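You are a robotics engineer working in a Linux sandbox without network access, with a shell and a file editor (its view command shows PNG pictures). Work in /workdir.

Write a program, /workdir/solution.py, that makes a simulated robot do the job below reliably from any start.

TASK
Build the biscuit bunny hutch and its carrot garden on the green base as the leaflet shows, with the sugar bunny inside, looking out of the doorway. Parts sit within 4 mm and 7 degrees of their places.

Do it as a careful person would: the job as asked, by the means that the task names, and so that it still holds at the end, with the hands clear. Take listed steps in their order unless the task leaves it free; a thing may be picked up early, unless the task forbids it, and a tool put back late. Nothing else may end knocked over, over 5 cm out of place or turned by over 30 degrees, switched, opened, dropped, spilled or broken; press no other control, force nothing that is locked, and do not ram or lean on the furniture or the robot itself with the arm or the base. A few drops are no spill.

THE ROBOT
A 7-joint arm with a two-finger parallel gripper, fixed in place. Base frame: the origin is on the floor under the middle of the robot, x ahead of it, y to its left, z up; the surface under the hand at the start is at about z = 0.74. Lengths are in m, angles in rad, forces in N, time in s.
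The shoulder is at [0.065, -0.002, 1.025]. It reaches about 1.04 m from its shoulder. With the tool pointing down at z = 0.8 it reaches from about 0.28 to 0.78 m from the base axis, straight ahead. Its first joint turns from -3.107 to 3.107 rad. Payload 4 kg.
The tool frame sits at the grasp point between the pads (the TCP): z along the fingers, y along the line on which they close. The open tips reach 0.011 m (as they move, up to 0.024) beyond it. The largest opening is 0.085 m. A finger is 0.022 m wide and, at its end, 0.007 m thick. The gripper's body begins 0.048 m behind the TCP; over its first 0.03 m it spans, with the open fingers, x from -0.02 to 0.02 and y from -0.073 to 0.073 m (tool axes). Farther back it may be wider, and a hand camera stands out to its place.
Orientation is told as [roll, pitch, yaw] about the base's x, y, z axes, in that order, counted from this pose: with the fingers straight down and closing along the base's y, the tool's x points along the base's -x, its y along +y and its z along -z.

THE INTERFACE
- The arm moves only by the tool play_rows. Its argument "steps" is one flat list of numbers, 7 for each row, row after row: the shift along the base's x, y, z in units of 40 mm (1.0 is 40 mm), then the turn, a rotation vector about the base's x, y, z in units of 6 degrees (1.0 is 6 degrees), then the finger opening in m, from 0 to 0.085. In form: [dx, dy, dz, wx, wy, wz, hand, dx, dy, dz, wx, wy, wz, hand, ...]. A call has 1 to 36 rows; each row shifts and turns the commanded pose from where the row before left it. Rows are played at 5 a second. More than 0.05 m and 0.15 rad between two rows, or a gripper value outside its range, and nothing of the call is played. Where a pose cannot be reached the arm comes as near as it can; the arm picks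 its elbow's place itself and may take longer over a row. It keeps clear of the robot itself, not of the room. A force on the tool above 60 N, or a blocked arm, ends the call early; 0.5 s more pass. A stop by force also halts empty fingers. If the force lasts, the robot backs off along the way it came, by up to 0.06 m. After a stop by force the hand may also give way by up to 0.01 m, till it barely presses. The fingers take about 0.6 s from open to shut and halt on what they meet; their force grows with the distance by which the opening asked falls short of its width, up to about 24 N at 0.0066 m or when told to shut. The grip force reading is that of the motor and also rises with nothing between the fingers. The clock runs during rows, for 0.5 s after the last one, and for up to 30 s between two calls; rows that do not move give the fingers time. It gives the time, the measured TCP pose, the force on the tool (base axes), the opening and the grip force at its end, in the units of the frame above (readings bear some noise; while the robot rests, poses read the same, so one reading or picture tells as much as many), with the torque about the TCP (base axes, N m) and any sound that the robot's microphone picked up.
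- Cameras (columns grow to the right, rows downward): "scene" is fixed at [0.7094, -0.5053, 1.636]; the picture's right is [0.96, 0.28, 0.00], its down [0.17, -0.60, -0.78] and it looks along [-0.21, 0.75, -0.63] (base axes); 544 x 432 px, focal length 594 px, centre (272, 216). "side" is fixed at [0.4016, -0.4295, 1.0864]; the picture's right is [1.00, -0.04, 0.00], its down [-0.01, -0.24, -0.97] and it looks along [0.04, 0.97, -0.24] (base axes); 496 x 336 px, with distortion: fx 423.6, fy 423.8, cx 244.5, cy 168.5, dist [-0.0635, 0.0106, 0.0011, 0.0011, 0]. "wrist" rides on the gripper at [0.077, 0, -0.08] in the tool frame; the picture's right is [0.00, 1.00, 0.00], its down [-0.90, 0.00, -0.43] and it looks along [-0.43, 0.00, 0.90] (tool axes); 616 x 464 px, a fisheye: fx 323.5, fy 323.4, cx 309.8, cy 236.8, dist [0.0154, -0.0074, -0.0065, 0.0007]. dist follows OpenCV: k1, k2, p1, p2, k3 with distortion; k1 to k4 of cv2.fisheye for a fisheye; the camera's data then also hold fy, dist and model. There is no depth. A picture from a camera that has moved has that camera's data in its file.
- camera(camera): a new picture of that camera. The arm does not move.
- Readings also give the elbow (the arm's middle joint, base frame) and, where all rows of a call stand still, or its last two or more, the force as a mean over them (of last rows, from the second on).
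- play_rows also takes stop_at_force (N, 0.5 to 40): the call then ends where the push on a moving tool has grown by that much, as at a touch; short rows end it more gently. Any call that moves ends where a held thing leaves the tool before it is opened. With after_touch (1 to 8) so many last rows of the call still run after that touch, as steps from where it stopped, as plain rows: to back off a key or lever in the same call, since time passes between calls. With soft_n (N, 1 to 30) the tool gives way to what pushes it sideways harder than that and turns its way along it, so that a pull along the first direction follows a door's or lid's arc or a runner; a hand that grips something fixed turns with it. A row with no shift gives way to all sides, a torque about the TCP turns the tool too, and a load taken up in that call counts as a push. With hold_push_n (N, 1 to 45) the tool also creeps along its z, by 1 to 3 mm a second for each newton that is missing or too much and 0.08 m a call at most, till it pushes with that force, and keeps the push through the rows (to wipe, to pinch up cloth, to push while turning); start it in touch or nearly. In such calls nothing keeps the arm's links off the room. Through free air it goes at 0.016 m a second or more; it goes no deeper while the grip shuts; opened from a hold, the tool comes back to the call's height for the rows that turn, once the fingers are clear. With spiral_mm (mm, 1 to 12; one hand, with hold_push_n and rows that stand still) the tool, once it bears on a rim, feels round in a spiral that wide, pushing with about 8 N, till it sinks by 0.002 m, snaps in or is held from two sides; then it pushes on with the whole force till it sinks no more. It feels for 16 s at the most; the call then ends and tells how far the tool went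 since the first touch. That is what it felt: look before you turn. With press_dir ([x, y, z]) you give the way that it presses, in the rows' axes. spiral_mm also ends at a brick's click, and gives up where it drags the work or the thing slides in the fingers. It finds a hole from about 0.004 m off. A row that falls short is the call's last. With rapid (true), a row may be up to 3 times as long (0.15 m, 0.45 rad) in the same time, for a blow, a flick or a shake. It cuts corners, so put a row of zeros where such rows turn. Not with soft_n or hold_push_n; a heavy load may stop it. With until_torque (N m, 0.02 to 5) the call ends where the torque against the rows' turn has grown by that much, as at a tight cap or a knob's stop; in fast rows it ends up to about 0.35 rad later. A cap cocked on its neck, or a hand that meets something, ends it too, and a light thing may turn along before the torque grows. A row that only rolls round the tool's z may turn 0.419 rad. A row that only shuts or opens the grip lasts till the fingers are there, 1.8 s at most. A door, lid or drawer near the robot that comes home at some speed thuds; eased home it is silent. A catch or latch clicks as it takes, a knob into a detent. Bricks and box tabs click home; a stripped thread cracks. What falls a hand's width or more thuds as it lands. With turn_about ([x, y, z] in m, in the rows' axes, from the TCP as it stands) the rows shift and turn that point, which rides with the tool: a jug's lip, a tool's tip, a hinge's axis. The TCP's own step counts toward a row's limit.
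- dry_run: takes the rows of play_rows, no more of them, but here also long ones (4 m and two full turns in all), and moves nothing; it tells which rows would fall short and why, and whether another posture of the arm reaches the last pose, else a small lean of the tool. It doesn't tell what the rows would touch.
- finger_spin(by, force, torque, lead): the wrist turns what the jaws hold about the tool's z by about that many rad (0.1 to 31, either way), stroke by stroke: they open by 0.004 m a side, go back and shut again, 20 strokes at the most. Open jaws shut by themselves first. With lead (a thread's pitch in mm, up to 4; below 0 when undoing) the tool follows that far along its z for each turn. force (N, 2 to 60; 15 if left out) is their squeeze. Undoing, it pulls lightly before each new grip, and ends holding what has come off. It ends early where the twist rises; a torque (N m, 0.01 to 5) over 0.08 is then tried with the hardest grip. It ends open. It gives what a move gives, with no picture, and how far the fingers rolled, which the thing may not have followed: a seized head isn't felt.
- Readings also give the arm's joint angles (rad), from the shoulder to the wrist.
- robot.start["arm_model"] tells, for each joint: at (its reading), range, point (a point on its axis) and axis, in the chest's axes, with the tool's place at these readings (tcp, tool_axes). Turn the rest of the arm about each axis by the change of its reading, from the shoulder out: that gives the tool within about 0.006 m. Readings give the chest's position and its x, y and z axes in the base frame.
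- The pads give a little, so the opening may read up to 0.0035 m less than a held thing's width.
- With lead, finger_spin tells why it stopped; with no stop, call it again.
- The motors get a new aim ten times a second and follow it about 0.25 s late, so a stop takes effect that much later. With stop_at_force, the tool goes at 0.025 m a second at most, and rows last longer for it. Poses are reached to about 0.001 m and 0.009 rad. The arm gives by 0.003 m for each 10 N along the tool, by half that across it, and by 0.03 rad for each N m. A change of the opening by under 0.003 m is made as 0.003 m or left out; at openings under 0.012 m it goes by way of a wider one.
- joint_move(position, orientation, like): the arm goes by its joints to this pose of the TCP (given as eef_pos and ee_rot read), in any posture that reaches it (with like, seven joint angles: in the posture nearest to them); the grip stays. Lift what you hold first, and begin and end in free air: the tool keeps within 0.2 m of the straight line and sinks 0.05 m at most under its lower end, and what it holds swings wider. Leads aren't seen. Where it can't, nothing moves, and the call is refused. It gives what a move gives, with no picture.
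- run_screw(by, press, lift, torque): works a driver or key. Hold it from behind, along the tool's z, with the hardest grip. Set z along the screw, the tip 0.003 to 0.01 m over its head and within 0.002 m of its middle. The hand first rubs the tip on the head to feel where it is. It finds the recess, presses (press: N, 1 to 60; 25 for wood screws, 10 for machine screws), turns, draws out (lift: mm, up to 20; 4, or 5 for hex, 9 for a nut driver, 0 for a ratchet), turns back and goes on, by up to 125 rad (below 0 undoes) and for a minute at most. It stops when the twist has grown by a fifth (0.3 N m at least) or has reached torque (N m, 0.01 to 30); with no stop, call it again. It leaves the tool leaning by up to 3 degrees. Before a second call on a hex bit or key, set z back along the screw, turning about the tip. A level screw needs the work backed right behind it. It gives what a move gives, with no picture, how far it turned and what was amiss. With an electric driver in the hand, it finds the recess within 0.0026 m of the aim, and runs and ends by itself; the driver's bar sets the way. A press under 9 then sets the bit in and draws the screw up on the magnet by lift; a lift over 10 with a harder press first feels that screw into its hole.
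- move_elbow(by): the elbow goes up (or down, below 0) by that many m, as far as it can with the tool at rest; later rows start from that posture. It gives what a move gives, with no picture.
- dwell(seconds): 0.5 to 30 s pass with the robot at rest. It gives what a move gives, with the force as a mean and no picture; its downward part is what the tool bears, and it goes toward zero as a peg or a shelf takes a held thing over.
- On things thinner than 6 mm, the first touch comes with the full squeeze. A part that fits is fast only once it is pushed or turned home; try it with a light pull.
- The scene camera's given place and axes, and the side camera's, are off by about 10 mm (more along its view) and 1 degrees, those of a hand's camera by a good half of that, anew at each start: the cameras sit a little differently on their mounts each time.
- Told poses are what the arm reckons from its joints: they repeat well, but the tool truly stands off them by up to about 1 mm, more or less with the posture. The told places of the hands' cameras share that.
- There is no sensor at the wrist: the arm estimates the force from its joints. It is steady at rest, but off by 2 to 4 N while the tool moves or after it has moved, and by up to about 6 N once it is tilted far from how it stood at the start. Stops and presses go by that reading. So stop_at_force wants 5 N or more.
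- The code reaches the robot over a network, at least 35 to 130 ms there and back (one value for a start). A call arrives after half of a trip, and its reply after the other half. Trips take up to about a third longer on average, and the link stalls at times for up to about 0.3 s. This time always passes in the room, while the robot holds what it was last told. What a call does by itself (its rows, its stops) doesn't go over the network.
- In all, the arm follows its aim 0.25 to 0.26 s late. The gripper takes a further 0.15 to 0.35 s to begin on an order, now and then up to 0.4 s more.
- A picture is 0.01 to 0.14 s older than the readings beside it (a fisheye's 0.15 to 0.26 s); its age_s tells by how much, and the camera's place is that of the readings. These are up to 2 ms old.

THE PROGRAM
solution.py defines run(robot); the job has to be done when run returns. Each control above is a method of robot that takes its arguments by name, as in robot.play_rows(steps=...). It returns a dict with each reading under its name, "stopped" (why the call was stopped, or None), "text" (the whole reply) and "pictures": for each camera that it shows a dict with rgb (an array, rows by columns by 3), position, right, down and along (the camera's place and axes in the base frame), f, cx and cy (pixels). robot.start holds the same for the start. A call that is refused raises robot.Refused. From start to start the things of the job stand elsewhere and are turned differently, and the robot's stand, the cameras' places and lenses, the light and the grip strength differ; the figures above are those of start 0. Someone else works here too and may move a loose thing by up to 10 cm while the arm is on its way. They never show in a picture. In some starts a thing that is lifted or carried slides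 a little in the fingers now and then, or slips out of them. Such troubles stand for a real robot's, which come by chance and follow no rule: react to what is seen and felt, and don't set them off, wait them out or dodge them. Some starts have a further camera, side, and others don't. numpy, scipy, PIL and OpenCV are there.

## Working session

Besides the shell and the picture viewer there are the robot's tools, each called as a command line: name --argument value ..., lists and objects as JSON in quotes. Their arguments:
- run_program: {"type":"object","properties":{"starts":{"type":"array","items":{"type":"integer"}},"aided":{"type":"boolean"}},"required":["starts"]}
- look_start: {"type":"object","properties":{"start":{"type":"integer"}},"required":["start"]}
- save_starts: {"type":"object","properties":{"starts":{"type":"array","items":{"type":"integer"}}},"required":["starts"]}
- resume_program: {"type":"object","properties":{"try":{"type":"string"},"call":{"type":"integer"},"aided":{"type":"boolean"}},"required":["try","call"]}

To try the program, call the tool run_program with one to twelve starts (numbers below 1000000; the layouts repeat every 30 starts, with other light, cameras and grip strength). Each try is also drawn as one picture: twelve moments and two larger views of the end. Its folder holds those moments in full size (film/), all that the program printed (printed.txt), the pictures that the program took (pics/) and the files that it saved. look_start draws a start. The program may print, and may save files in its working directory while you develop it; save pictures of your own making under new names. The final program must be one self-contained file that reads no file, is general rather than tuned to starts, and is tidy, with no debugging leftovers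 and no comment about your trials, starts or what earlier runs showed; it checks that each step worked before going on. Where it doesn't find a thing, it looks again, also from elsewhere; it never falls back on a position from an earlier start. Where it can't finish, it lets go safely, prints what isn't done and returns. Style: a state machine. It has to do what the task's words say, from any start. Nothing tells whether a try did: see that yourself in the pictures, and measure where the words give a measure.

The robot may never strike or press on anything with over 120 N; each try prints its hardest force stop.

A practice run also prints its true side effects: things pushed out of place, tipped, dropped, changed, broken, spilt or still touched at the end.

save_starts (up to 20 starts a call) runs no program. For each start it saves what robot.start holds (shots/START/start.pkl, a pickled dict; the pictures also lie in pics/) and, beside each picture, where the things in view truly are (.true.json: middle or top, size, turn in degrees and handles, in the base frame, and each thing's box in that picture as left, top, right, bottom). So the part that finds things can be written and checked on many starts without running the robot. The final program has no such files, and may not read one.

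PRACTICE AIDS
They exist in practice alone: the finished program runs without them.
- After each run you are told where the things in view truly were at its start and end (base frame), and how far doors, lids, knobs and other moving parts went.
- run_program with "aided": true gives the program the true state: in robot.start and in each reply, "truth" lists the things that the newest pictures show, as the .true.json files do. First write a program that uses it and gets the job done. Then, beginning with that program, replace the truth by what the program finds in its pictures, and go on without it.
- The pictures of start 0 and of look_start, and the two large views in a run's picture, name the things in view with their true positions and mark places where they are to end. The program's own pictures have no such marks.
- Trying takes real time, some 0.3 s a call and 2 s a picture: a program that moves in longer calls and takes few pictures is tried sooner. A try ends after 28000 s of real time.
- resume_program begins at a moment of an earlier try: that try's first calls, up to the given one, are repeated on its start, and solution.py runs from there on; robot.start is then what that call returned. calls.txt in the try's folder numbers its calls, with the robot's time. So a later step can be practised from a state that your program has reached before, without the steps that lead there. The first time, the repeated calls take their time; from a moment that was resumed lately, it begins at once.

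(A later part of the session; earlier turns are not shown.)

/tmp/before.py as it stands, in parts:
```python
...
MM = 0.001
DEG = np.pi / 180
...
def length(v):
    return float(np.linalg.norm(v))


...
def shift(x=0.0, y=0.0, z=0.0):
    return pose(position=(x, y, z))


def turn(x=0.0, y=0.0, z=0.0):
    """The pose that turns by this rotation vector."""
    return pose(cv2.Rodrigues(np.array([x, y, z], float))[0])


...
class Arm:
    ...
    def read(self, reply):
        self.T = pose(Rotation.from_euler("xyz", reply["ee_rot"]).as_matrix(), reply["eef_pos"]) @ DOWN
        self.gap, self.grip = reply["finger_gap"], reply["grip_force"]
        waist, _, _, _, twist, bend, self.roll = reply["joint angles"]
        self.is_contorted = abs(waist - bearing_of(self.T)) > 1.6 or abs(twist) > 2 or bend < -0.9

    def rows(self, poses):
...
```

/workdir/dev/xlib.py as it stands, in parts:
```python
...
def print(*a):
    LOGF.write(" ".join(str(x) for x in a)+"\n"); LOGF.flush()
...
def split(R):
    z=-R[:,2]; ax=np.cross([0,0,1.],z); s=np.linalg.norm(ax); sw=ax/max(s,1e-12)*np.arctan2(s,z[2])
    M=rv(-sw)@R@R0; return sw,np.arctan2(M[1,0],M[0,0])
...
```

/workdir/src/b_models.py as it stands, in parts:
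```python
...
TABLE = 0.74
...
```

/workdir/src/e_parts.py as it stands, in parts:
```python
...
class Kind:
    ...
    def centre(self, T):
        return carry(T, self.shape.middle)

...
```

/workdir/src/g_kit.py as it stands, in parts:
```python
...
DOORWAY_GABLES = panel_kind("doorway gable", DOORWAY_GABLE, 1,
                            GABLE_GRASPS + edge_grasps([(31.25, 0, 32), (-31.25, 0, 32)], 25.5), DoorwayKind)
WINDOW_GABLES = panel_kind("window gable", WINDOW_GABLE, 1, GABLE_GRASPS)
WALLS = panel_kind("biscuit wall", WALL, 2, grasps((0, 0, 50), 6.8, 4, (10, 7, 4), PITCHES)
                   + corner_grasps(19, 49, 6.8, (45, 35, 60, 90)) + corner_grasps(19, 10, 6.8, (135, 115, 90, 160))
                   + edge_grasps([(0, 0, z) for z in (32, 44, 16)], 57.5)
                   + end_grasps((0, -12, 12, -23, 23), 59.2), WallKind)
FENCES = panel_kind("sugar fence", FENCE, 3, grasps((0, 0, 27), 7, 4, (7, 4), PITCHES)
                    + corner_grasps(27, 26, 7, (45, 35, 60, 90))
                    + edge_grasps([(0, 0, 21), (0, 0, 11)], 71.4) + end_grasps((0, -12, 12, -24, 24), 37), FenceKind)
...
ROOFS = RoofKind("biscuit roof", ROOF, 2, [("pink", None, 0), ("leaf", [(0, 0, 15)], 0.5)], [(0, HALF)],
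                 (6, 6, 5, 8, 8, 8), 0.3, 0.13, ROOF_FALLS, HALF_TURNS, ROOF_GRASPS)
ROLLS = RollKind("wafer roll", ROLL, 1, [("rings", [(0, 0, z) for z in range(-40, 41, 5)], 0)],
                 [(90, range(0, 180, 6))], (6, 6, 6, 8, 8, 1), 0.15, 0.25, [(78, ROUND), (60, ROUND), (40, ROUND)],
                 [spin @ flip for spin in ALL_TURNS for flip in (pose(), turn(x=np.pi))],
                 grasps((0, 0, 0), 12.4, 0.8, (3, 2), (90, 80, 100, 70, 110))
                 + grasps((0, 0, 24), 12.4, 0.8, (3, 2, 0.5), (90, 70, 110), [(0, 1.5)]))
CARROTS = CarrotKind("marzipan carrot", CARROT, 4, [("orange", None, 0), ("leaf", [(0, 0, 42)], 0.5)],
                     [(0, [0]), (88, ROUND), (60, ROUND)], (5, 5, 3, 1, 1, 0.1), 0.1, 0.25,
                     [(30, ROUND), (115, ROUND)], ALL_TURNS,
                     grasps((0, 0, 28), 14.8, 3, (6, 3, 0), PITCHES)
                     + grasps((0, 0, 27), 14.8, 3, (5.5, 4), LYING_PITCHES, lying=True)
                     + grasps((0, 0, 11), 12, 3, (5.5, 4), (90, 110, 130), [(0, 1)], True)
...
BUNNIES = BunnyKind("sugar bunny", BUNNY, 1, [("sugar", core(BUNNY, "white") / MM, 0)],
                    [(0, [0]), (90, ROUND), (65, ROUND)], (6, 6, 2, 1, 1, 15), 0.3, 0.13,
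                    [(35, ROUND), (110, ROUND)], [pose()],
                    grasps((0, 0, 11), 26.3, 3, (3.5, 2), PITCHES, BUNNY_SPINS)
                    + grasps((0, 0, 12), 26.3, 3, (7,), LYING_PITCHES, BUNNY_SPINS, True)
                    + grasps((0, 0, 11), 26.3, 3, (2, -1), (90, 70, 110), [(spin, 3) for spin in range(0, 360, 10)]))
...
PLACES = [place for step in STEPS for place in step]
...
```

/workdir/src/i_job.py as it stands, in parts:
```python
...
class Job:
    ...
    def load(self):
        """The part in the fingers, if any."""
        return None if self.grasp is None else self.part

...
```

```bash
cd /workdir && export OMP_NUM_THREADS=1 && cat > dev/chk.py <<'E'
# true end places (mm, degrees) against the leaflet's: base, window, doorway, 2 walls, 3 fences, 4 carrots, 2 roofs, roll, bunny
exec(open('/workdir/dev/dv.py').read())
KS=[WINDOW_GABLES,DOORWAY_GABLES]+[WALLS]*2+[FENCES]*3+[CARROTS]*4+[ROOFS]*2+[ROLLS,BUNNIES]
Z=[792,792,774,774,763,763,763,767,767,767,767,835,835,849,775]
for line_ in open(sys.argv[1]):
    s,rest=line_.split(':'); rows=[list(map(float,r.split())) for r in rest.split(';')]; assert len(rows)==16,s
    B=shift(rows[0][0]*MM,rows[0][1]*MM,TABLE)@turn(z=rows[0][2]*DEG); D=[];A=[];used=set()
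    for k,r,z in zip(KS,rows[1:],Z):
        c=np.array([r[0],r[1],z])*MM; pl=min((p for p in PLACES if p.kind is k),key=lambda p:length(k.centre(B@p.T)-c)); used.add(pl)
        D.append(length(k.centre(B@pl.T)-c)/MM)
        want=rows[0][2]+(90 if abs(pl.T[1,0])>.9 and k is not ROLLS else 0); per=360 if k is BUNNIES else 180
        A.append(0 if k is CARROTS else abs((r[2]-want+per/2)%per-per/2))
    print(s,'places',len(used),'worst %.1f mm (%s), %.0f deg (%s)'%(max(D),KS[np.argmax(D)].name,max(A),KS[np.argmax(A)].name))
E
cat > /tmp/r025.txt <<'E'
300:470 513 -45;453 581 -45;402 529 -45;456 526 45;401 582 -135;479 432 135;549 433 -135;550 504 135;512 497;513 441;485 470;540 470;449 533 135;406 576 135;427 554 -45;425 551 -44
301:399 583 -45;382 652 -45;331 600 135;385 598 45;329 653 -135;478 503 -135;408 504 -45;478 574 135;442 512;441 568;469 539;413 541;335 648 -45;378 605 135;355 625 135;353 622 -44
302:470 512 -45;454 580 -46;402 528 135;455 526 -135;400 583 -135;478 432 135;549 432 -135;549 503 135;512 442;540 469;485 469;511 497;406 575 134;449 532 134;428 554 134;425 551 -45
303:400 512 -45;384 580 -46;331 529 -45;385 526 -135;329 582 -134;479 433 -135;480 504 135;409 433 135;443 442;470 469;415 471;441 497;337 577 134;378 532 134;357 554 134;354 551 -49
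304:505 477 -45;489 545 135;436 494 135;491 492 -135;436 548 45;513 398 135;584 397 -135;585 468 135;548 407;520 436;546 462;575 433;441 541 134;483 497 134;463 519 -46;458 516 -44
305:377 517 -46;361 585 -46;308 533 -45;363 531 -136;307 587 -136;455 436 -136;456 507 135;385 437 135;390 475;447 472;419 447;418 501;313 581 134;356 538 134;335 559 -46;330 556 -45
306:475 499 -40;454 566 139;405 511 139;460 513 49;400 563 50;490 421 139;554 497 140;561 427 -130;493 460;524 433;518 488;549 462;406 558 138;452 518 138;430 539 138;427 534 -40
307:416 493 -46;402 563 134;349 511 134;402 508 -136;347 564 44;494 413 -137;495 483 134;424 413 133;485 448;458 422;430 451;458 477;396 515 -46;353 558 -46;374 536 -46;370 532 -45
308:544 230 -90;581 289 -90;508 290 -90;545 251 -180;544 329 -180;544 117 180;594 167 90;494 168 90;563 190;526 190;564 149;526 150;544 259 -90;546 320 -90;544 290 90;540 290 -89
309:434 554 -45;419 623 -45;366 570 -45;420 569 -135;365 624 45;444 475 -45;513 474 45;514 546 -45;477 539;449 511;504 511;477 485;414 575 135;372 619 135;392 596 135;388 592 -43
E
python dev/chk.py /tmp/r025.txt; ls runs/025_start307/film
```

```text
300 places 15 worst 2.1 mm (biscuit wall), 1 deg (sugar bunny)
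301 places 15 worst 1.6 mm (wafer roll), 1 deg (sugar bunny)
302 places 15 worst 1.4 mm (marzipan carrot), 1 deg (window gable)
303 places 15 worst 1.5 mm (biscuit roof), 4 deg (sugar bunny)
304 places 15 worst 1.8 mm (sugar bunny), 1 deg (biscuit roof)
305 places 15 worst 2.7 mm (sugar bunny), 1 deg (doorway gable)
306 places 15 worst 1.9 mm (doorway gable), 2 deg (biscuit roof)
307 places 15 worst 1.9 mm (sugar bunny), 1 deg (sugar fence)
308 places 15 worst 2.1 mm (biscuit roof), 1 deg (sugar bunny)
309 places 15 worst 2.3 mm (biscuit roof), 2 deg (sugar bunny)
00_0s.png
01_31s.png
02_85s.png
03_144s.png
04_201s.png
05_283s.png
06_399s.png
07_555s.png
08_722s.png
09_891s.png
10_1042s.png
11_1163s.png
```

View /workdir/runs/025_start307/film.png

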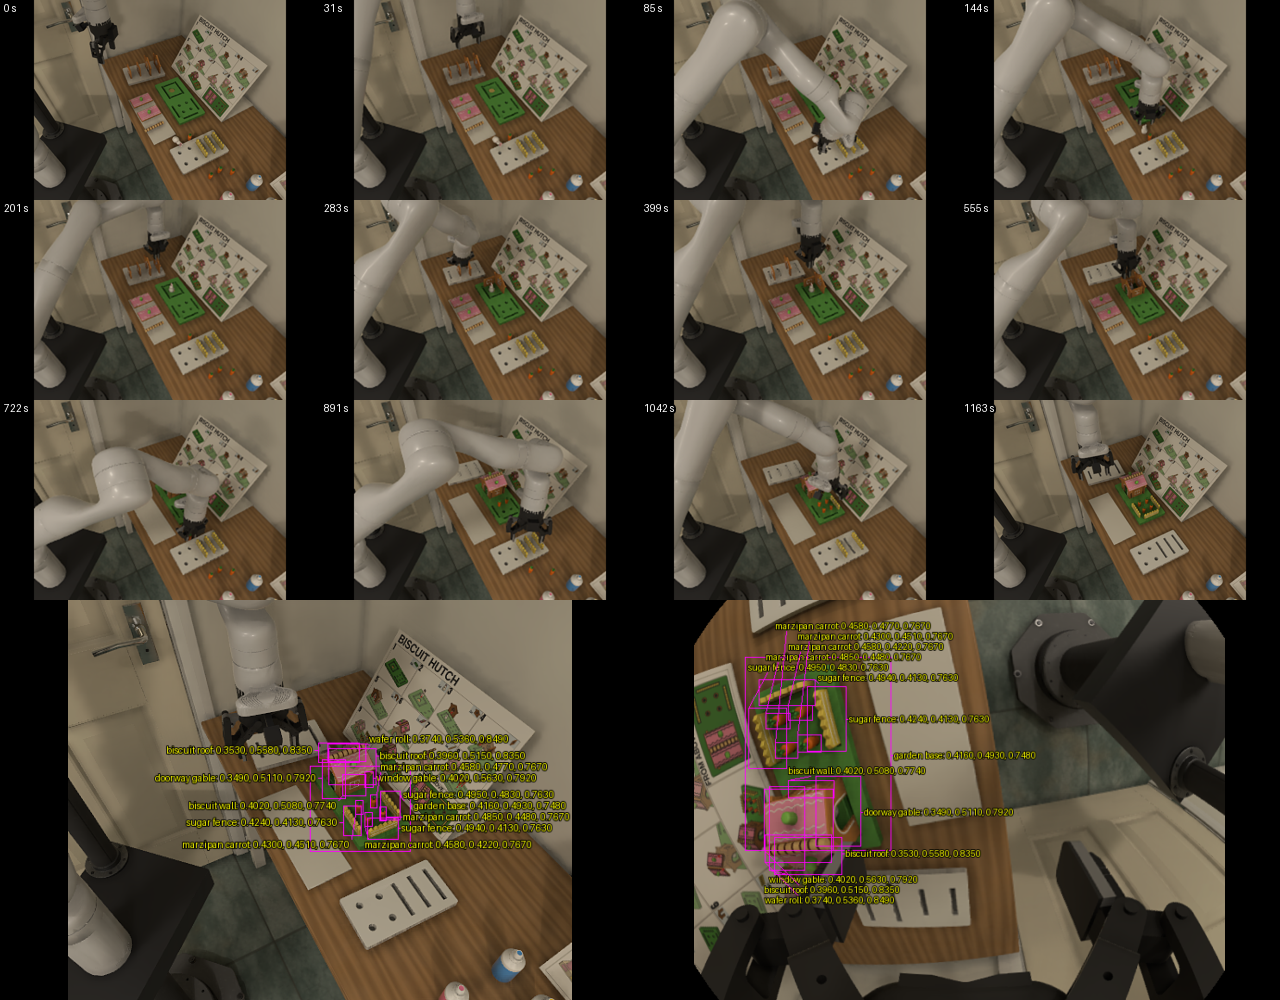

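```bash
cd /workdir && ls runs/025_start307; for r in runs/025_*; do echo $r $(cut -d' ' -f4- $r/calls.txt | sed 's/[0-9.]*//g' | sort | uniq -c | awk '{printf "%s;", $0}' | tr -s ' ' | cut -c1-260); done; head -3 runs/025_start307/calls.txt; ls runs/025_start307/pics | sed -n 1,6p
```

```text
calls.txt
film
film.png
pics
printed.txt
solution.py
runs/025_start300 94 camera; 334 play_rows;
runs/025_start301 112 camera; 374 play_rows;
runs/025_start302 102 camera; 379 play_rows;
runs/025_start303 134 camera; 423 play_rows;
runs/025_start304 121 camera; 450 play_rows;
runs/025_start305 94 camera; 338 play_rows;
runs/025_start306 98 camera; 354 play_rows;
runs/025_start307 154 camera; 469 play_rows;
runs/025_start308 140 camera; 462 play_rows;
runs/025_start309 109 camera; 380 play_rows;
1 0.1 s camera
2 3.3 s play_rows
3 3.4 s camera
000_scene.json
000_scene.png
000_side.json
000_side.png
000_wrist.json
000_wrist.png
```

run_program --starts '[310,311,312,313,314,315,316,317,318,319]'

```text
start 310: the program ran to its end; ended at 791 s after 430 calls; force stops 0; side effects: none; picture: runs/026_start310/film.png
truly, at the start (base frame, m): garden base middle [0.446, 0.463, 0.748], turned -48.0 degrees; window gable middle [0.269, 0.666, 0.792], turned -32.0 degrees; doorway gable middle [0.243, 0.624, 0.792], turned -32.0 degrees; biscuit wall middle [0.216, 0.581, 0.774], turned -32.0 degrees; biscuit wall middle [0.19, 0.539, 0.774], turned -32.0 degrees; sugar fence middle [0.627, 0.327, 0.763], turned -47.0 degrees; sugar fence middle [0.599, 0.301, 0.763], turned -47.0 degrees; sugar fence middle [0.572, 0.275, 0.763], turned -47.0 degrees; marzipan carrot middle [0.412, 0.285, 0.768], turned 37.0 degrees; marzipan carrot middle [0.523,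 0.103, 0.763], turned -131.0 degrees; marzipan carrot middle [0.297, 0.286, 0.763], turned 64.0 degrees; marzipan carrot middle [0.43, 0.226, 0.763], turned 161.0 degrees; biscuit roof middle [0.258, 0.442, 0.757], turned -45.0 degrees; biscuit roof middle [0.318, 0.382, 0.757], turned -45.0 degrees; wafer roll middle [0.366, 0.334, 0.751], turned -45.0 degrees; sugar bunny middle [0.406, 0.189, 0.765], turned -113.0 degrees
truly, at the end (base frame, m): garden base middle [0.446, 0.463, 0.748], turned -48.0 degrees; window gable middle [0.433, 0.531, 0.792], turned -48.0 degrees; doorway gable middle [0.378, 0.482, 0.792], turned -48.0 degrees; biscuit wall middle [0.431, 0.478, 0.774], turned -138.0 degrees; biscuit wall middle [0.38, 0.537, 0.774], turned -138.0 degrees; sugar fence middle [0.52, 0.38, 0.763], turned -138.0 degrees; sugar fence middle [0.45, 0.383, 0.763], turned 132.0 degrees; sugar fence middle [0.524, 0.451, 0.763], turned 132.0 degrees; marzipan carrot middle [0.486, 0.445, 0.767], turned -158.0 degrees; marzipan carrot middle [0.513, 0.416, 0.767], turned -131.0 degrees; marzipan carrot middle [0.485, 0.391, 0.767], turned 109.0 degrees; marzipan carrot middle [0.458, 0.42, 0.767], turned -19.0 degrees; biscuit roof middle [0.426, 0.485, 0.835], turned -48.0 degrees; biscuit roof middle [0.386, 0.53, 0.835], turned -48.0 degrees; wafer roll middle [0.406, 0.508, 0.849], turned -48.0 degrees; sugar bunny middle [0.402, 0.504, 0.775], turned -46.0 degrees
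The hutch and its garden are built.

start 311: the program ran to its end; ended at 782 s after 429 calls; force stops 0; side effects: none; picture: runs/026_start311/film.png
truly, at the start (base frame, m): garden base middle [0.347, 0.56, 0.748], turned -48.0 degrees; window gable middle [0.168, 0.688, 0.792], turned -69.0 degrees; doorway gable middle [0.121, 0.67, 0.792], turned -69.0 degrees; biscuit wall middle [0.075, 0.652, 0.774], turned -69.0 degrees; biscuit wall middle [0.028, 0.634, 0.774], turned -69.0 degrees; sugar fence middle [0.549, 0.423, 0.763], turned -45.0 degrees; sugar fence middle [0.522, 0.396, 0.763], turned -45.0 degrees; sugar fence middle [0.495, 0.369, 0.763], turned -45.0 degrees; marzipan carrot middle [0.349, 0.308, 0.763], turned -138.0 degrees; marzipan carrot middle [0.421, 0.219, 0.763], turned -62.0 degrees; marzipan carrot middle [0.606, 0.35, 0.763], turned 120.0 degrees; marzipan carrot middle [0.388, 0.292, 0.763], turned 153.0 degrees; biscuit roof middle [0.161, 0.511, 0.757], turned 122.0 degrees; biscuit roof middle [0.247, 0.453, 0.757], turned -45.0 degrees; wafer roll middle [0.295, 0.405, 0.751], turned -45.0 degrees; sugar bunny middle [0.529, 0.227, 0.765], turned -129.0 degrees
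truly, at the end (base frame, m): garden base middle [0.347, 0.56, 0.748], turned -48.0 degrees; window gable middle [0.336, 0.629, 0.792], turned -48.0 degrees; doorway gable middle [0.281, 0.58, 0.792], turned -48.0 degrees; biscuit wall middle [0.333, 0.575, 0.774], turned -138.0 degrees; biscuit wall middle [0.282, 0.634, 0.774], turned -138.0 degrees; sugar fence middle [0.351, 0.481, 0.763], turned 132.0 degrees; sugar fence middle [0.421, 0.475, 0.763], turned -138.0 degrees; sugar fence middle [0.426, 0.547, 0.763], turned 132.0 degrees; marzipan carrot middle [0.415, 0.512, 0.767], turned -138.0 degrees; marzipan carrot middle [0.389, 0.543, 0.767], turned 103.0 degrees; marzipan carrot middle [0.386, 0.487, 0.767], turned 165.0 degrees; marzipan carrot middle [0.36, 0.517, 0.767], turned -27.0 degrees; biscuit roof middle [0.329, 0.582, 0.835], turned -48.0 degrees; biscuit roof middle [0.288, 0.627, 0.835], turned 132.0 degrees; wafer roll middle [0.308, 0.604, 0.849], turned -48.0 degrees; sugar bunny middle [0.304, 0.602, 0.775], turned -49.0 degrees
The hutch and its garden are built.

start 312: the program ran to its end; ended at 1149 s after 600 calls; force stops 0; side effects: none; picture: runs/026_start312/film.png
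truly, at the start (base frame, m): garden base middle [0.454, 0.528, 0.748], turned -45.0 degrees; window gable middle [0.299, 0.684, 0.792], turned -45.0 degrees; doorway gable middle [0.263, 0.649, 0.792], turned -45.0 degrees; biscuit wall middle [0.227, 0.614, 0.774], turned -45.0 degrees; biscuit wall middle [0.192, 0.579, 0.774], turned -45.0 degrees; sugar fence middle [0.661, 0.378, 0.763], turned -45.0 degrees; sugar fence middle [0.634, 0.351, 0.763], turned -45.0 degrees; sugar fence middle [0.607, 0.325, 0.763], turned -45.0 degrees; marzipan carrot middle [0.519, 0.373, 0.763], turned -81.0 degrees; marzipan carrot middle [0.552, 0.187, 0.763], turned 32.0 degrees; marzipan carrot middle [0.749, 0.395, 0.763], turned -79.0 degrees; marzipan carrot middle [0.715, 0.252, 0.763], turned -59.0 degrees; biscuit roof middle [0.284, 0.463, 0.757], turned -41.0 degrees; biscuit roof middle [0.348, 0.407, 0.757], turned -41.0 degrees; wafer roll middle [0.395, 0.329, 0.751], turned -30.0 degrees; sugar bunny middle [0.476, 0.336, 0.77], turned 65.0 degrees
truly, at the end (base frame, m): garden base middle [0.454, 0.528, 0.748], turned -45.0 degrees; window gable middle [0.437, 0.597, 0.792], turned -45.0 degrees; doorway gable middle [0.385, 0.545, 0.792], turned -45.0 degrees; biscuit wall middle [0.439, 0.543, 0.774], turned -135.0 degrees; biscuit wall middle [0.384, 0.599, 0.774], turned -135.0 degrees; sugar fence middle [0.533, 0.52, 0.763], turned 135.0 degrees; sugar fence middle [0.461, 0.449, 0.763], turned 135.0 degrees; sugar fence middle [0.532, 0.448, 0.763], turned -135.0 degrees; marzipan carrot middle [0.524, 0.485, 0.767], turned -85.0 degrees; marzipan carrot middle [0.495, 0.514, 0.767], turned -163.0 degrees; marzipan carrot middle [0.496,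 0.457, 0.767], turned -93.0 degrees; marzipan carrot middle [0.469, 0.487, 0.767], turned 30.0 degrees; biscuit roof middle [0.389, 0.593, 0.835], turned 135.0 degrees; biscuit roof middle [0.432, 0.549, 0.835], turned -45.0 degrees; wafer roll middle [0.41, 0.57, 0.849], turned -45.0 degrees; sugar bunny middle [0.409, 0.568, 0.775], turned -42.0 degrees
The hutch and its garden are built.

start 313: the program ran to its end; ended at 1021 s after 551 calls; force stops 0; side effects: none; picture: runs/026_start313/film.png
truly, at the start (base frame, m): garden base middle [0.4, 0.513, 0.748], turned -45.0 degrees; window gable middle [0.248, 0.714, 0.792], turned -42.0 degrees; doorway gable middle [0.215, 0.676, 0.792], turned -42.0 degrees; biscuit wall middle [0.182, 0.639, 0.774], turned -42.0 degrees; biscuit wall middle [0.148, 0.602, 0.774], turned -42.0 degrees; sugar fence middle [0.59, 0.378, 0.763], turned -45.0 degrees; sugar fence middle [0.564, 0.351, 0.763], turned -45.0 degrees; sugar fence middle [0.537, 0.325, 0.763], turned -45.0 degrees; marzipan carrot middle [0.475, 0.359, 0.763], turned -40.0 degrees; marzipan carrot middle [0.534, 0.178, 0.763], turned -20.0 degrees; marzipan carrot middle [0.415, 0.218, 0.763], turned 109.0 degrees; marzipan carrot middle [0.696, 0.331, 0.763], turned -96.0 degrees; biscuit roof middle [0.144, 0.481, 0.755], turned 53.0 degrees; biscuit roof middle [0.283, 0.417, 0.757], turned -45.0 degrees; wafer roll middle [0.235, 0.516, 0.751], turned -102.0 degrees; sugar bunny middle [0.385, 0.252, 0.765], turned 168.0 degrees
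truly, at the end (base frame, m): garden base middle [0.399, 0.512, 0.748], turned -45.0 degrees; window gable middle [0.384, 0.581, 0.792], turned 135.0 degrees; doorway gable middle [0.331, 0.529, 0.792], turned -45.0 degrees; biscuit wall middle [0.384, 0.526, 0.774], turned -135.0 degrees; biscuit wall middle [0.329, 0.581, 0.774], turned -135.0 degrees; sugar fence middle [0.479, 0.503, 0.763], turned 135.0 degrees; sugar fence middle [0.408, 0.434, 0.763], turned 135.0 degrees; sugar fence middle [0.478, 0.432, 0.763], turned -135.0 degrees; marzipan carrot middle [0.44, 0.497, 0.767], turned 30.0 degrees; marzipan carrot middle [0.469, 0.469, 0.767], turned -21.0 degrees; marzipan carrot middle [0.414, 0.471, 0.767], turned -100.0 degrees; marzipan carrot middle [0.442, 0.442, 0.767], turned -49.0 degrees; biscuit roof middle [0.335, 0.576, 0.835], turned 135.0 degrees; biscuit roof middle [0.379, 0.533, 0.835], turned 135.0 degrees; wafer roll middle [0.357, 0.554, 0.849], turned 135.0 degrees; sugar bunny middle [0.353, 0.552, 0.775], turned -44.0 degrees
The hutch and its garden are built.

start 314: the program ran to its end; ended at 787 s after 458 calls; force stops 0; side effects: none; picture: runs/026_start314/film.png
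truly, at the start (base frame, m): garden base middle [0.435, 0.477, 0.748], turned -45.0 degrees; window gable middle [0.258, 0.636, 0.792], turned -44.0 degrees; doorway gable middle [0.223, 0.6, 0.792], turned -44.0 degrees; biscuit wall middle [0.188, 0.565, 0.774], turned -44.0 degrees; biscuit wall middle [0.154, 0.529, 0.774], turned -44.0 degrees; sugar fence middle [0.613, 0.362, 0.763], turned -42.0 degrees; sugar fence middle [0.587, 0.334, 0.763], turned -42.0 degrees; sugar fence middle [0.562, 0.306, 0.763], turned -42.0 degrees; marzipan carrot middle [0.361, 0.243, 0.763], turned -79.0 degrees; marzipan carrot middle [0.464, 0.152, 0.763], turned -127.0 degrees; marzipan carrot middle [0.703, 0.231, 0.763], turned 96.0 degrees; marzipan carrot middle [0.691, 0.278, 0.763], turned 179.0 degrees; biscuit roof middle [0.233, 0.435, 0.757], turned -26.0 degrees; biscuit roof middle [0.318, 0.382, 0.757], turned -45.0 degrees; wafer roll middle [0.407, 0.33, 0.751], turned 133.0 degrees; sugar bunny middle [0.417, 0.216, 0.765], turned -115.0 degrees
truly, at the end (base frame, m): garden base middle [0.435, 0.477, 0.748], turned -45.0 degrees; window gable middle [0.419, 0.546, 0.792], turned -45.0 degrees; doorway gable middle [0.366, 0.492, 0.792], turned -44.0 degrees; biscuit wall middle [0.42, 0.491, 0.774], turned -135.0 degrees; biscuit wall middle [0.364, 0.547, 0.774], turned -135.0 degrees; sugar fence middle [0.444, 0.398, 0.763], turned 135.0 degrees; sugar fence middle [0.514, 0.469, 0.763], turned 136.0 degrees; sugar fence middle [0.514, 0.398, 0.763], turned -135.0 degrees; marzipan carrot middle [0.45, 0.436, 0.767], turned 101.0 degrees; marzipan carrot middle [0.476, 0.462, 0.767], turned 39.0 degrees; marzipan carrot middle [0.505, 0.434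, 0.767], turned 95.0 degrees; marzipan carrot middle [0.478, 0.406, 0.767], turned -136.0 degrees; biscuit roof middle [0.415, 0.499, 0.835], turned -44.0 degrees; biscuit roof middle [0.371, 0.541, 0.835], turned 136.0 degrees; wafer roll middle [0.392, 0.519, 0.849], turned 136.0 degrees; sugar bunny middle [0.389, 0.516, 0.775], turned -43.0 degrees
The hutch and its garden are built.

start 315: the program ran to its end; ended at 784 s after 441 calls; force stops 0; side effects: none; picture: runs/026_start315/film.png
truly, at the start (base frame, m): garden base middle [0.386, 0.444, 0.748], turned -46.0 degrees; window gable middle [0.227, 0.655, 0.792], turned -43.0 degrees; doorway gable middle [0.192, 0.618, 0.792], turned -43.0 degrees; biscuit wall middle [0.158, 0.582, 0.774], turned -43.0 degrees; biscuit wall middle [0.124, 0.545, 0.774], turned -43.0 degrees; sugar fence middle [0.59, 0.308, 0.763], turned -45.0 degrees; sugar fence middle [0.564, 0.281, 0.763], turned -45.0 degrees; sugar fence middle [0.537, 0.254, 0.763], turned -45.0 degrees; marzipan carrot middle [0.617, 0.198, 0.763], turned -123.0 degrees; marzipan carrot middle [0.37, 0.197, 0.763], turned 116.0 degrees; marzipan carrot middle [0.45, 0.282, 0.763], turned 30.0 degrees; marzipan carrot middle [0.436, 0.107, 0.763], turned -87.0 degrees; biscuit roof middle [0.209, 0.416, 0.757], turned -43.0 degrees; biscuit roof middle [0.272, 0.358, 0.757], turned -43.0 degrees; wafer roll middle [0.535, 0.082, 0.746], turned 58.0 degrees; sugar bunny middle [0.284, 0.285, 0.77], turned -172.0 degrees
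truly, at the end (base frame, m): garden base middle [0.386, 0.444, 0.748], turned -46.0 degrees; window gable middle [0.371, 0.513, 0.792], turned -46.0 degrees; doorway gable middle [0.316, 0.461, 0.792], turned -46.0 degrees; biscuit wall middle [0.372, 0.459, 0.774], turned -136.0 degrees; biscuit wall middle [0.316, 0.515, 0.774], turned -136.0 degrees; sugar fence middle [0.465, 0.435, 0.763], turned 134.0 degrees; sugar fence middle [0.464, 0.364, 0.763], turned -136.0 degrees; sugar fence middle [0.393, 0.366, 0.763], turned 134.0 degrees; marzipan carrot middle [0.429, 0.374, 0.767], turned -78.0 degrees; marzipan carrot middle [0.399, 0.402, 0.767], turned -64.0 degrees; marzipan carrot middle [0.456, 0.4, 0.767], turned 30.0 degrees; marzipan carrot middle [0.428, 0.428, 0.767], turned 77.0 degrees; biscuit roof middle [0.365, 0.465, 0.835], turned -47.0 degrees; biscuit roof middle [0.324, 0.51, 0.835], turned -47.0 degrees; wafer roll middle [0.344, 0.487, 0.849], turned -47.0 degrees; sugar bunny middle [0.341, 0.483, 0.775], turned -45.0 degrees
The hutch and its garden are built.

start 316: the program ran to its end; ended at 2583 s after 1233 calls; force stops 0; side effects: bh fence on the floor; picture: runs/026_start316/film.png
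truly, at the start (base frame, m): garden base middle [0.542, 0.514, 0.748], turned -46.0 degrees; window gable middle [0.327, 0.704, 0.792], turned -22.0 degrees; doorway gable middle [0.308, 0.658, 0.792], turned -22.0 degrees; biscuit wall middle [0.289, 0.612, 0.774], turned -22.0 degrees; biscuit wall middle [0.27, 0.565, 0.774], turned -22.0 degrees; sugar fence middle [0.717, 0.378, 0.763], turned -45.0 degrees; sugar fence middle [0.69, 0.351, 0.763], turned -45.0 degrees; sugar fence middle [0.663, 0.324, 0.763], turned -45.0 degrees; marzipan carrot middle [0.561, 0.201, 0.763], turned 159.0 degrees; marzipan carrot middle [0.732, 0.158, 0.763], turned -81.0 degrees; marzipan carrot middle [0.802, 0.371, 0.763], turned 39.0 degrees; marzipan carrot middle [0.77, 0.273, 0.763], turned -78.0 degrees; biscuit roof middle [0.363, 0.489, 0.757], turned -44.0 degrees; biscuit roof middle [0.424, 0.43, 0.757], turned -44.0 degrees; wafer roll middle [0.346, 0.397, 0.746], turned -131.0 degrees; sugar bunny middle [0.46, 0.279, 0.765], turned -178.0 degrees
truly, at the end (base frame, m): garden base middle [0.542, 0.514, 0.748], turned -46.0 degrees; window gable middle [0.528, 0.583, 0.792], turned -47.0 degrees; doorway gable middle [0.474, 0.532, 0.792], turned -47.0 degrees; biscuit wall middle [0.529, 0.529, 0.774], turned -136.0 degrees; biscuit wall middle [0.474, 0.585, 0.774], turned -136.0 degrees; sugar fence middle [0.279, 0.282, 0.003], turned -141.0 degrees; sugar fence middle [0.549, 0.434, 0.763], turned 134.0 degrees; sugar fence middle [0.621, 0.433, 0.763], turned -136.0 degrees; marzipan carrot middle [0.584, 0.498, 0.767], turned -58.0 degrees; marzipan carrot middle [0.556, 0.472, 0.767], turned 99.0 degrees; marzipan carrot middle [0.585, 0.442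, 0.767], turned 55.0 degrees; marzipan carrot middle [0.612, 0.469, 0.767], turned -153.0 degrees; biscuit roof middle [0.479, 0.579, 0.835], turned -47.0 degrees; biscuit roof middle [0.521, 0.535, 0.835], turned -47.0 degrees; wafer roll middle [0.501, 0.557, 0.849], turned -47.0 degrees; sugar bunny middle [0.496, 0.554, 0.775], turned -45.0 degrees
Giving up: there is no sugar fence to be had.
Not in place: a fence

start 317: the program ran to its end; ended at 777 s after 442 calls; force stops 0; side effects: none; picture: runs/026_start317/film.png
truly, at the start (base frame, m): garden base middle [0.47, 0.513, 0.748], turned -45.0 degrees; window gable middle [0.303, 0.715, 0.792], turned -43.0 degrees; doorway gable middle [0.269, 0.678, 0.792], turned -43.0 degrees; biscuit wall middle [0.235, 0.641, 0.774], turned -43.0 degrees; biscuit wall middle [0.201, 0.605, 0.774], turned -43.0 degrees; sugar fence middle [0.658, 0.372, 0.763], turned -17.0 degrees; sugar fence middle [0.646, 0.336, 0.763], turned -17.0 degrees; sugar fence middle [0.635, 0.299, 0.763], turned -17.0 degrees; marzipan carrot middle [0.34, 0.341, 0.763], turned 32.0 degrees; marzipan carrot middle [0.472, 0.371, 0.768], turned 127.0 degrees; marzipan carrot middle [0.374, 0.351, 0.768], turned -143.0 degrees; marzipan carrot middle [0.516, 0.173, 0.763], turned 41.0 degrees; biscuit roof middle [0.289, 0.394, 0.755], turned -135.0 degrees; biscuit roof middle [0.407, 0.414, 0.757], turned 35.0 degrees; wafer roll middle [0.421, 0.296, 0.751], turned 39.0 degrees; sugar bunny middle [0.151, 0.561, 0.765], turned 180.0 degrees
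truly, at the end (base frame, m): garden base middle [0.47, 0.513, 0.748], turned -45.0 degrees; window gable middle [0.454, 0.582, 0.792], turned -45.0 degrees; doorway gable middle [0.401, 0.529, 0.792], turned -45.0 degrees; biscuit wall middle [0.456, 0.528, 0.774], turned -135.0 degrees; biscuit wall middle [0.401, 0.583, 0.774], turned -136.0 degrees; sugar fence middle [0.478, 0.433, 0.763], turned 135.0 degrees; sugar fence middle [0.55, 0.433, 0.763], turned -135.0 degrees; sugar fence middle [0.549, 0.504, 0.763], turned 135.0 degrees; marzipan carrot middle [0.511, 0.497, 0.767], turned 166.0 degrees; marzipan carrot middle [0.514, 0.442, 0.767], turned 170.0 degrees; marzipan carrot middle [0.54, 0.469, 0.767], turned -143.0 degrees; marzipan carrot middle [0.485, 0.47, 0.767], turned -139.0 degrees; biscuit roof middle [0.406, 0.576, 0.835], turned 135.0 degrees; biscuit roof middle [0.448, 0.533, 0.835], turned 135.0 degrees; wafer roll middle [0.427, 0.555, 0.849], turned 135.0 degrees; sugar bunny middle [0.425, 0.552, 0.775], turned -44.0 degrees
The hutch and its garden are built.

start 318: the program ran to its end; ended at 788 s after 444 calls; force stops 0; side effects: none; picture: runs/026_start318/film.png
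truly, at the start (base frame, m): garden base middle [0.358, 0.548, 0.748], turned -43.0 degrees; window gable middle [0.159, 0.732, 0.792], turned -22.0 degrees; doorway gable middle [0.14, 0.685, 0.792], turned -22.0 degrees; biscuit wall middle [0.12, 0.639, 0.774], turned -22.0 degrees; biscuit wall middle [0.101, 0.593, 0.774], turned -22.0 degrees; sugar fence middle [0.555, 0.414, 0.763], turned -45.0 degrees; sugar fence middle [0.528, 0.387, 0.763], turned -45.0 degrees; sugar fence middle [0.501, 0.36, 0.763], turned -45.0 degrees; marzipan carrot middle [0.582, 0.319, 0.763], turned 124.0 degrees; marzipan carrot middle [0.269, 0.315, 0.763], turned -121.0 degrees; marzipan carrot middle [0.629, 0.42, 0.763], turned 65.0 degrees; marzipan carrot middle [0.47, 0.428, 0.763], turned 139.0 degrees; biscuit roof middle [0.187, 0.513, 0.757], turned -45.0 degrees; biscuit roof middle [0.247, 0.453, 0.757], turned -45.0 degrees; wafer roll middle [0.295, 0.405, 0.751], turned -45.0 degrees; sugar bunny middle [0.432, 0.214, 0.765], turned 41.0 degrees
truly, at the end (base frame, m): garden base middle [0.357, 0.548, 0.748], turned -43.0 degrees; window gable middle [0.339, 0.615, 0.792], turned -44.0 degrees; doorway gable middle [0.289, 0.563, 0.792], turned -43.0 degrees; biscuit wall middle [0.342, 0.563, 0.774], turned -133.0 degrees; biscuit wall middle [0.286, 0.615, 0.774], turned -134.0 degrees; sugar fence middle [0.437, 0.541, 0.763], turned 137.0 degrees; sugar fence middle [0.369, 0.469, 0.763], turned 137.0 degrees; sugar fence middle [0.439, 0.471, 0.763], turned -134.0 degrees; marzipan carrot middle [0.429, 0.507, 0.767], turned 124.0 degrees; marzipan carrot middle [0.373, 0.506, 0.767], turned 59.0 degrees; marzipan carrot middle [0.403, 0.479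, 0.767], turned 108.0 degrees; marzipan carrot middle [0.399, 0.534, 0.767], turned -55.0 degrees; biscuit roof middle [0.291, 0.609, 0.835], turned 136.0 degrees; biscuit roof middle [0.335, 0.567, 0.835], turned 136.0 degrees; wafer roll middle [0.314, 0.589, 0.849], turned -44.0 degrees; sugar bunny middle [0.309, 0.585, 0.775], turned -41.0 degrees
The hutch and its garden are built.

start 319: the program ran to its end; ended at 752 s after 441 calls; force stops 0; side effects: none; picture: runs/026_start319/film.png
truly, at the start (base frame, m): garden base middle [0.364, 0.619, 0.748], turned -45.0 degrees; window gable middle [0.162, 0.749, 0.792], turned -45.0 degrees; doorway gable middle [0.126, 0.713, 0.792], turned -45.0 degrees; biscuit wall middle [0.091, 0.678, 0.774], turned -45.0 degrees; biscuit wall middle [0.056, 0.642, 0.774], turned -45.0 degrees; sugar fence middle [0.555, 0.484, 0.763], turned -45.0 degrees; sugar fence middle [0.528, 0.457, 0.763], turned -45.0 degrees; sugar fence middle [0.501, 0.431, 0.763], turned -45.0 degrees; marzipan carrot middle [0.593, 0.346, 0.763], turned -116.0 degrees; marzipan carrot middle [0.233, 0.43, 0.763], turned 85.0 degrees; marzipan carrot middle [0.343, 0.344, 0.763], turned 85.0 degrees; marzipan carrot middle [0.402, 0.295, 0.763], turned -152.0 degrees; biscuit roof middle [0.194, 0.589, 0.757], turned -46.0 degrees; biscuit roof middle [0.253, 0.528, 0.757], turned -46.0 degrees; wafer roll middle [0.372, 0.478, 0.751], turned 38.0 degrees; sugar bunny middle [0.318, 0.47, 0.77], turned 121.0 degrees
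truly, at the end (base frame, m): garden base middle [0.364, 0.618, 0.748], turned -45.0 degrees; window gable middle [0.349, 0.686, 0.792], turned -45.0 degrees; doorway gable middle [0.296, 0.635, 0.792], turned -45.0 degrees; biscuit wall middle [0.35, 0.633, 0.774], turned 45.0 degrees; biscuit wall middle [0.294, 0.688, 0.774], turned -135.0 degrees; sugar fence middle [0.372, 0.54, 0.763], turned 134.0 degrees; sugar fence middle [0.443, 0.539, 0.763], turned -135.0 degrees; sugar fence middle [0.444, 0.609, 0.763], turned 135.0 degrees; marzipan carrot middle [0.379, 0.576, 0.767], turned 63.0 degrees; marzipan carrot middle [0.434, 0.575, 0.767], turned 85.0 degrees; marzipan carrot middle [0.407, 0.548, 0.767], turned 131.0 degrees; marzipan carrot middle [0.406, 0.603, 0.767], turned 13.0 degrees; biscuit roof middle [0.343, 0.639, 0.835], turned 134.0 degrees; biscuit roof middle [0.3, 0.682, 0.835], turned -46.0 degrees; wafer roll middle [0.321, 0.66, 0.849], turned 134.0 degrees; sugar bunny middle [0.319, 0.656, 0.775], turned -45.0 degrees
The hutch and its garden are built.
```

```bash
cd /workdir && ls runs/026_start316/film && python - <<'E'
import glob,json,numpy as np
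fs=sorted(glob.glob('/workdir/runs/026_start316/pics/*_wrist.json'),key=lambda f:int(f.split('/')[-1].split('_')[0]))
cams=[l.split() for l in open('/workdir/runs/026_start316/calls.txt') if 'camera' in l]
print(len(fs),len(cams)); c,s=np.cos(np.radians(-46)),np.sin(np.radians(-46))
for f in fs[70:135]:
    n=int(f.split('/')[-1].split('_')[0]); j=json.load(open(f)); p=np.array(j['position'])-(.542,.514,.74)
    print('%d:c%s,%d,%d,%d'%(n,cams[n-1][0],1e3*(p[0]*c+p[1]*s),1e3*(-p[0]*s+p[1]*c),1e3*p[2]),end=' ')
E
```

```text
00_0s.png
01_49s.png
02_142s.png
03_228s.png
04_356s.png
05_558s.png
06_850s.png
07_1054s.png
08_1304s.png
09_1615s.png
10_2213s.png
11_2583s.png
475 475
357:c988,136,33,167 366:c1007,130,30,184 369:c1013,386,59,152 372:c1019,288,108,187 383:c1042,81,18,176 391:c1058,81,4,189 394:c1065,219,25,175 397:c1071,143,-45,173 409:c1096,113,76,153 415:c1108,-120,-61,311 417:c1112,-317,-73,313 419:c1116,-79,-1,241 421:c1120,140,-74,312 424:c1127,300,40,332 426:c1131,100,-40,324 428:c1135,10,-2,263 430:c1139,-221,-35,333 432:c1143,-109,-72,312 434:c1147,105,-3,194 436:c1151,118,-103,313 438:c1155,388,-77,313 441:c1162,-237,-193,237 444:c1168,46,-140,204 446:c1172,24,50,235 448:c1176,200,47,237 450:c1180,220,0,153 452:c1184,219,64,175 455:c1190,142,-9,171 467:c1215,139,-52,154 474:c1230,138,-51,130 Traceback (most recent call last):
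  File "<stdin>", line 7, in <module>
IndexError: list index out of range
```

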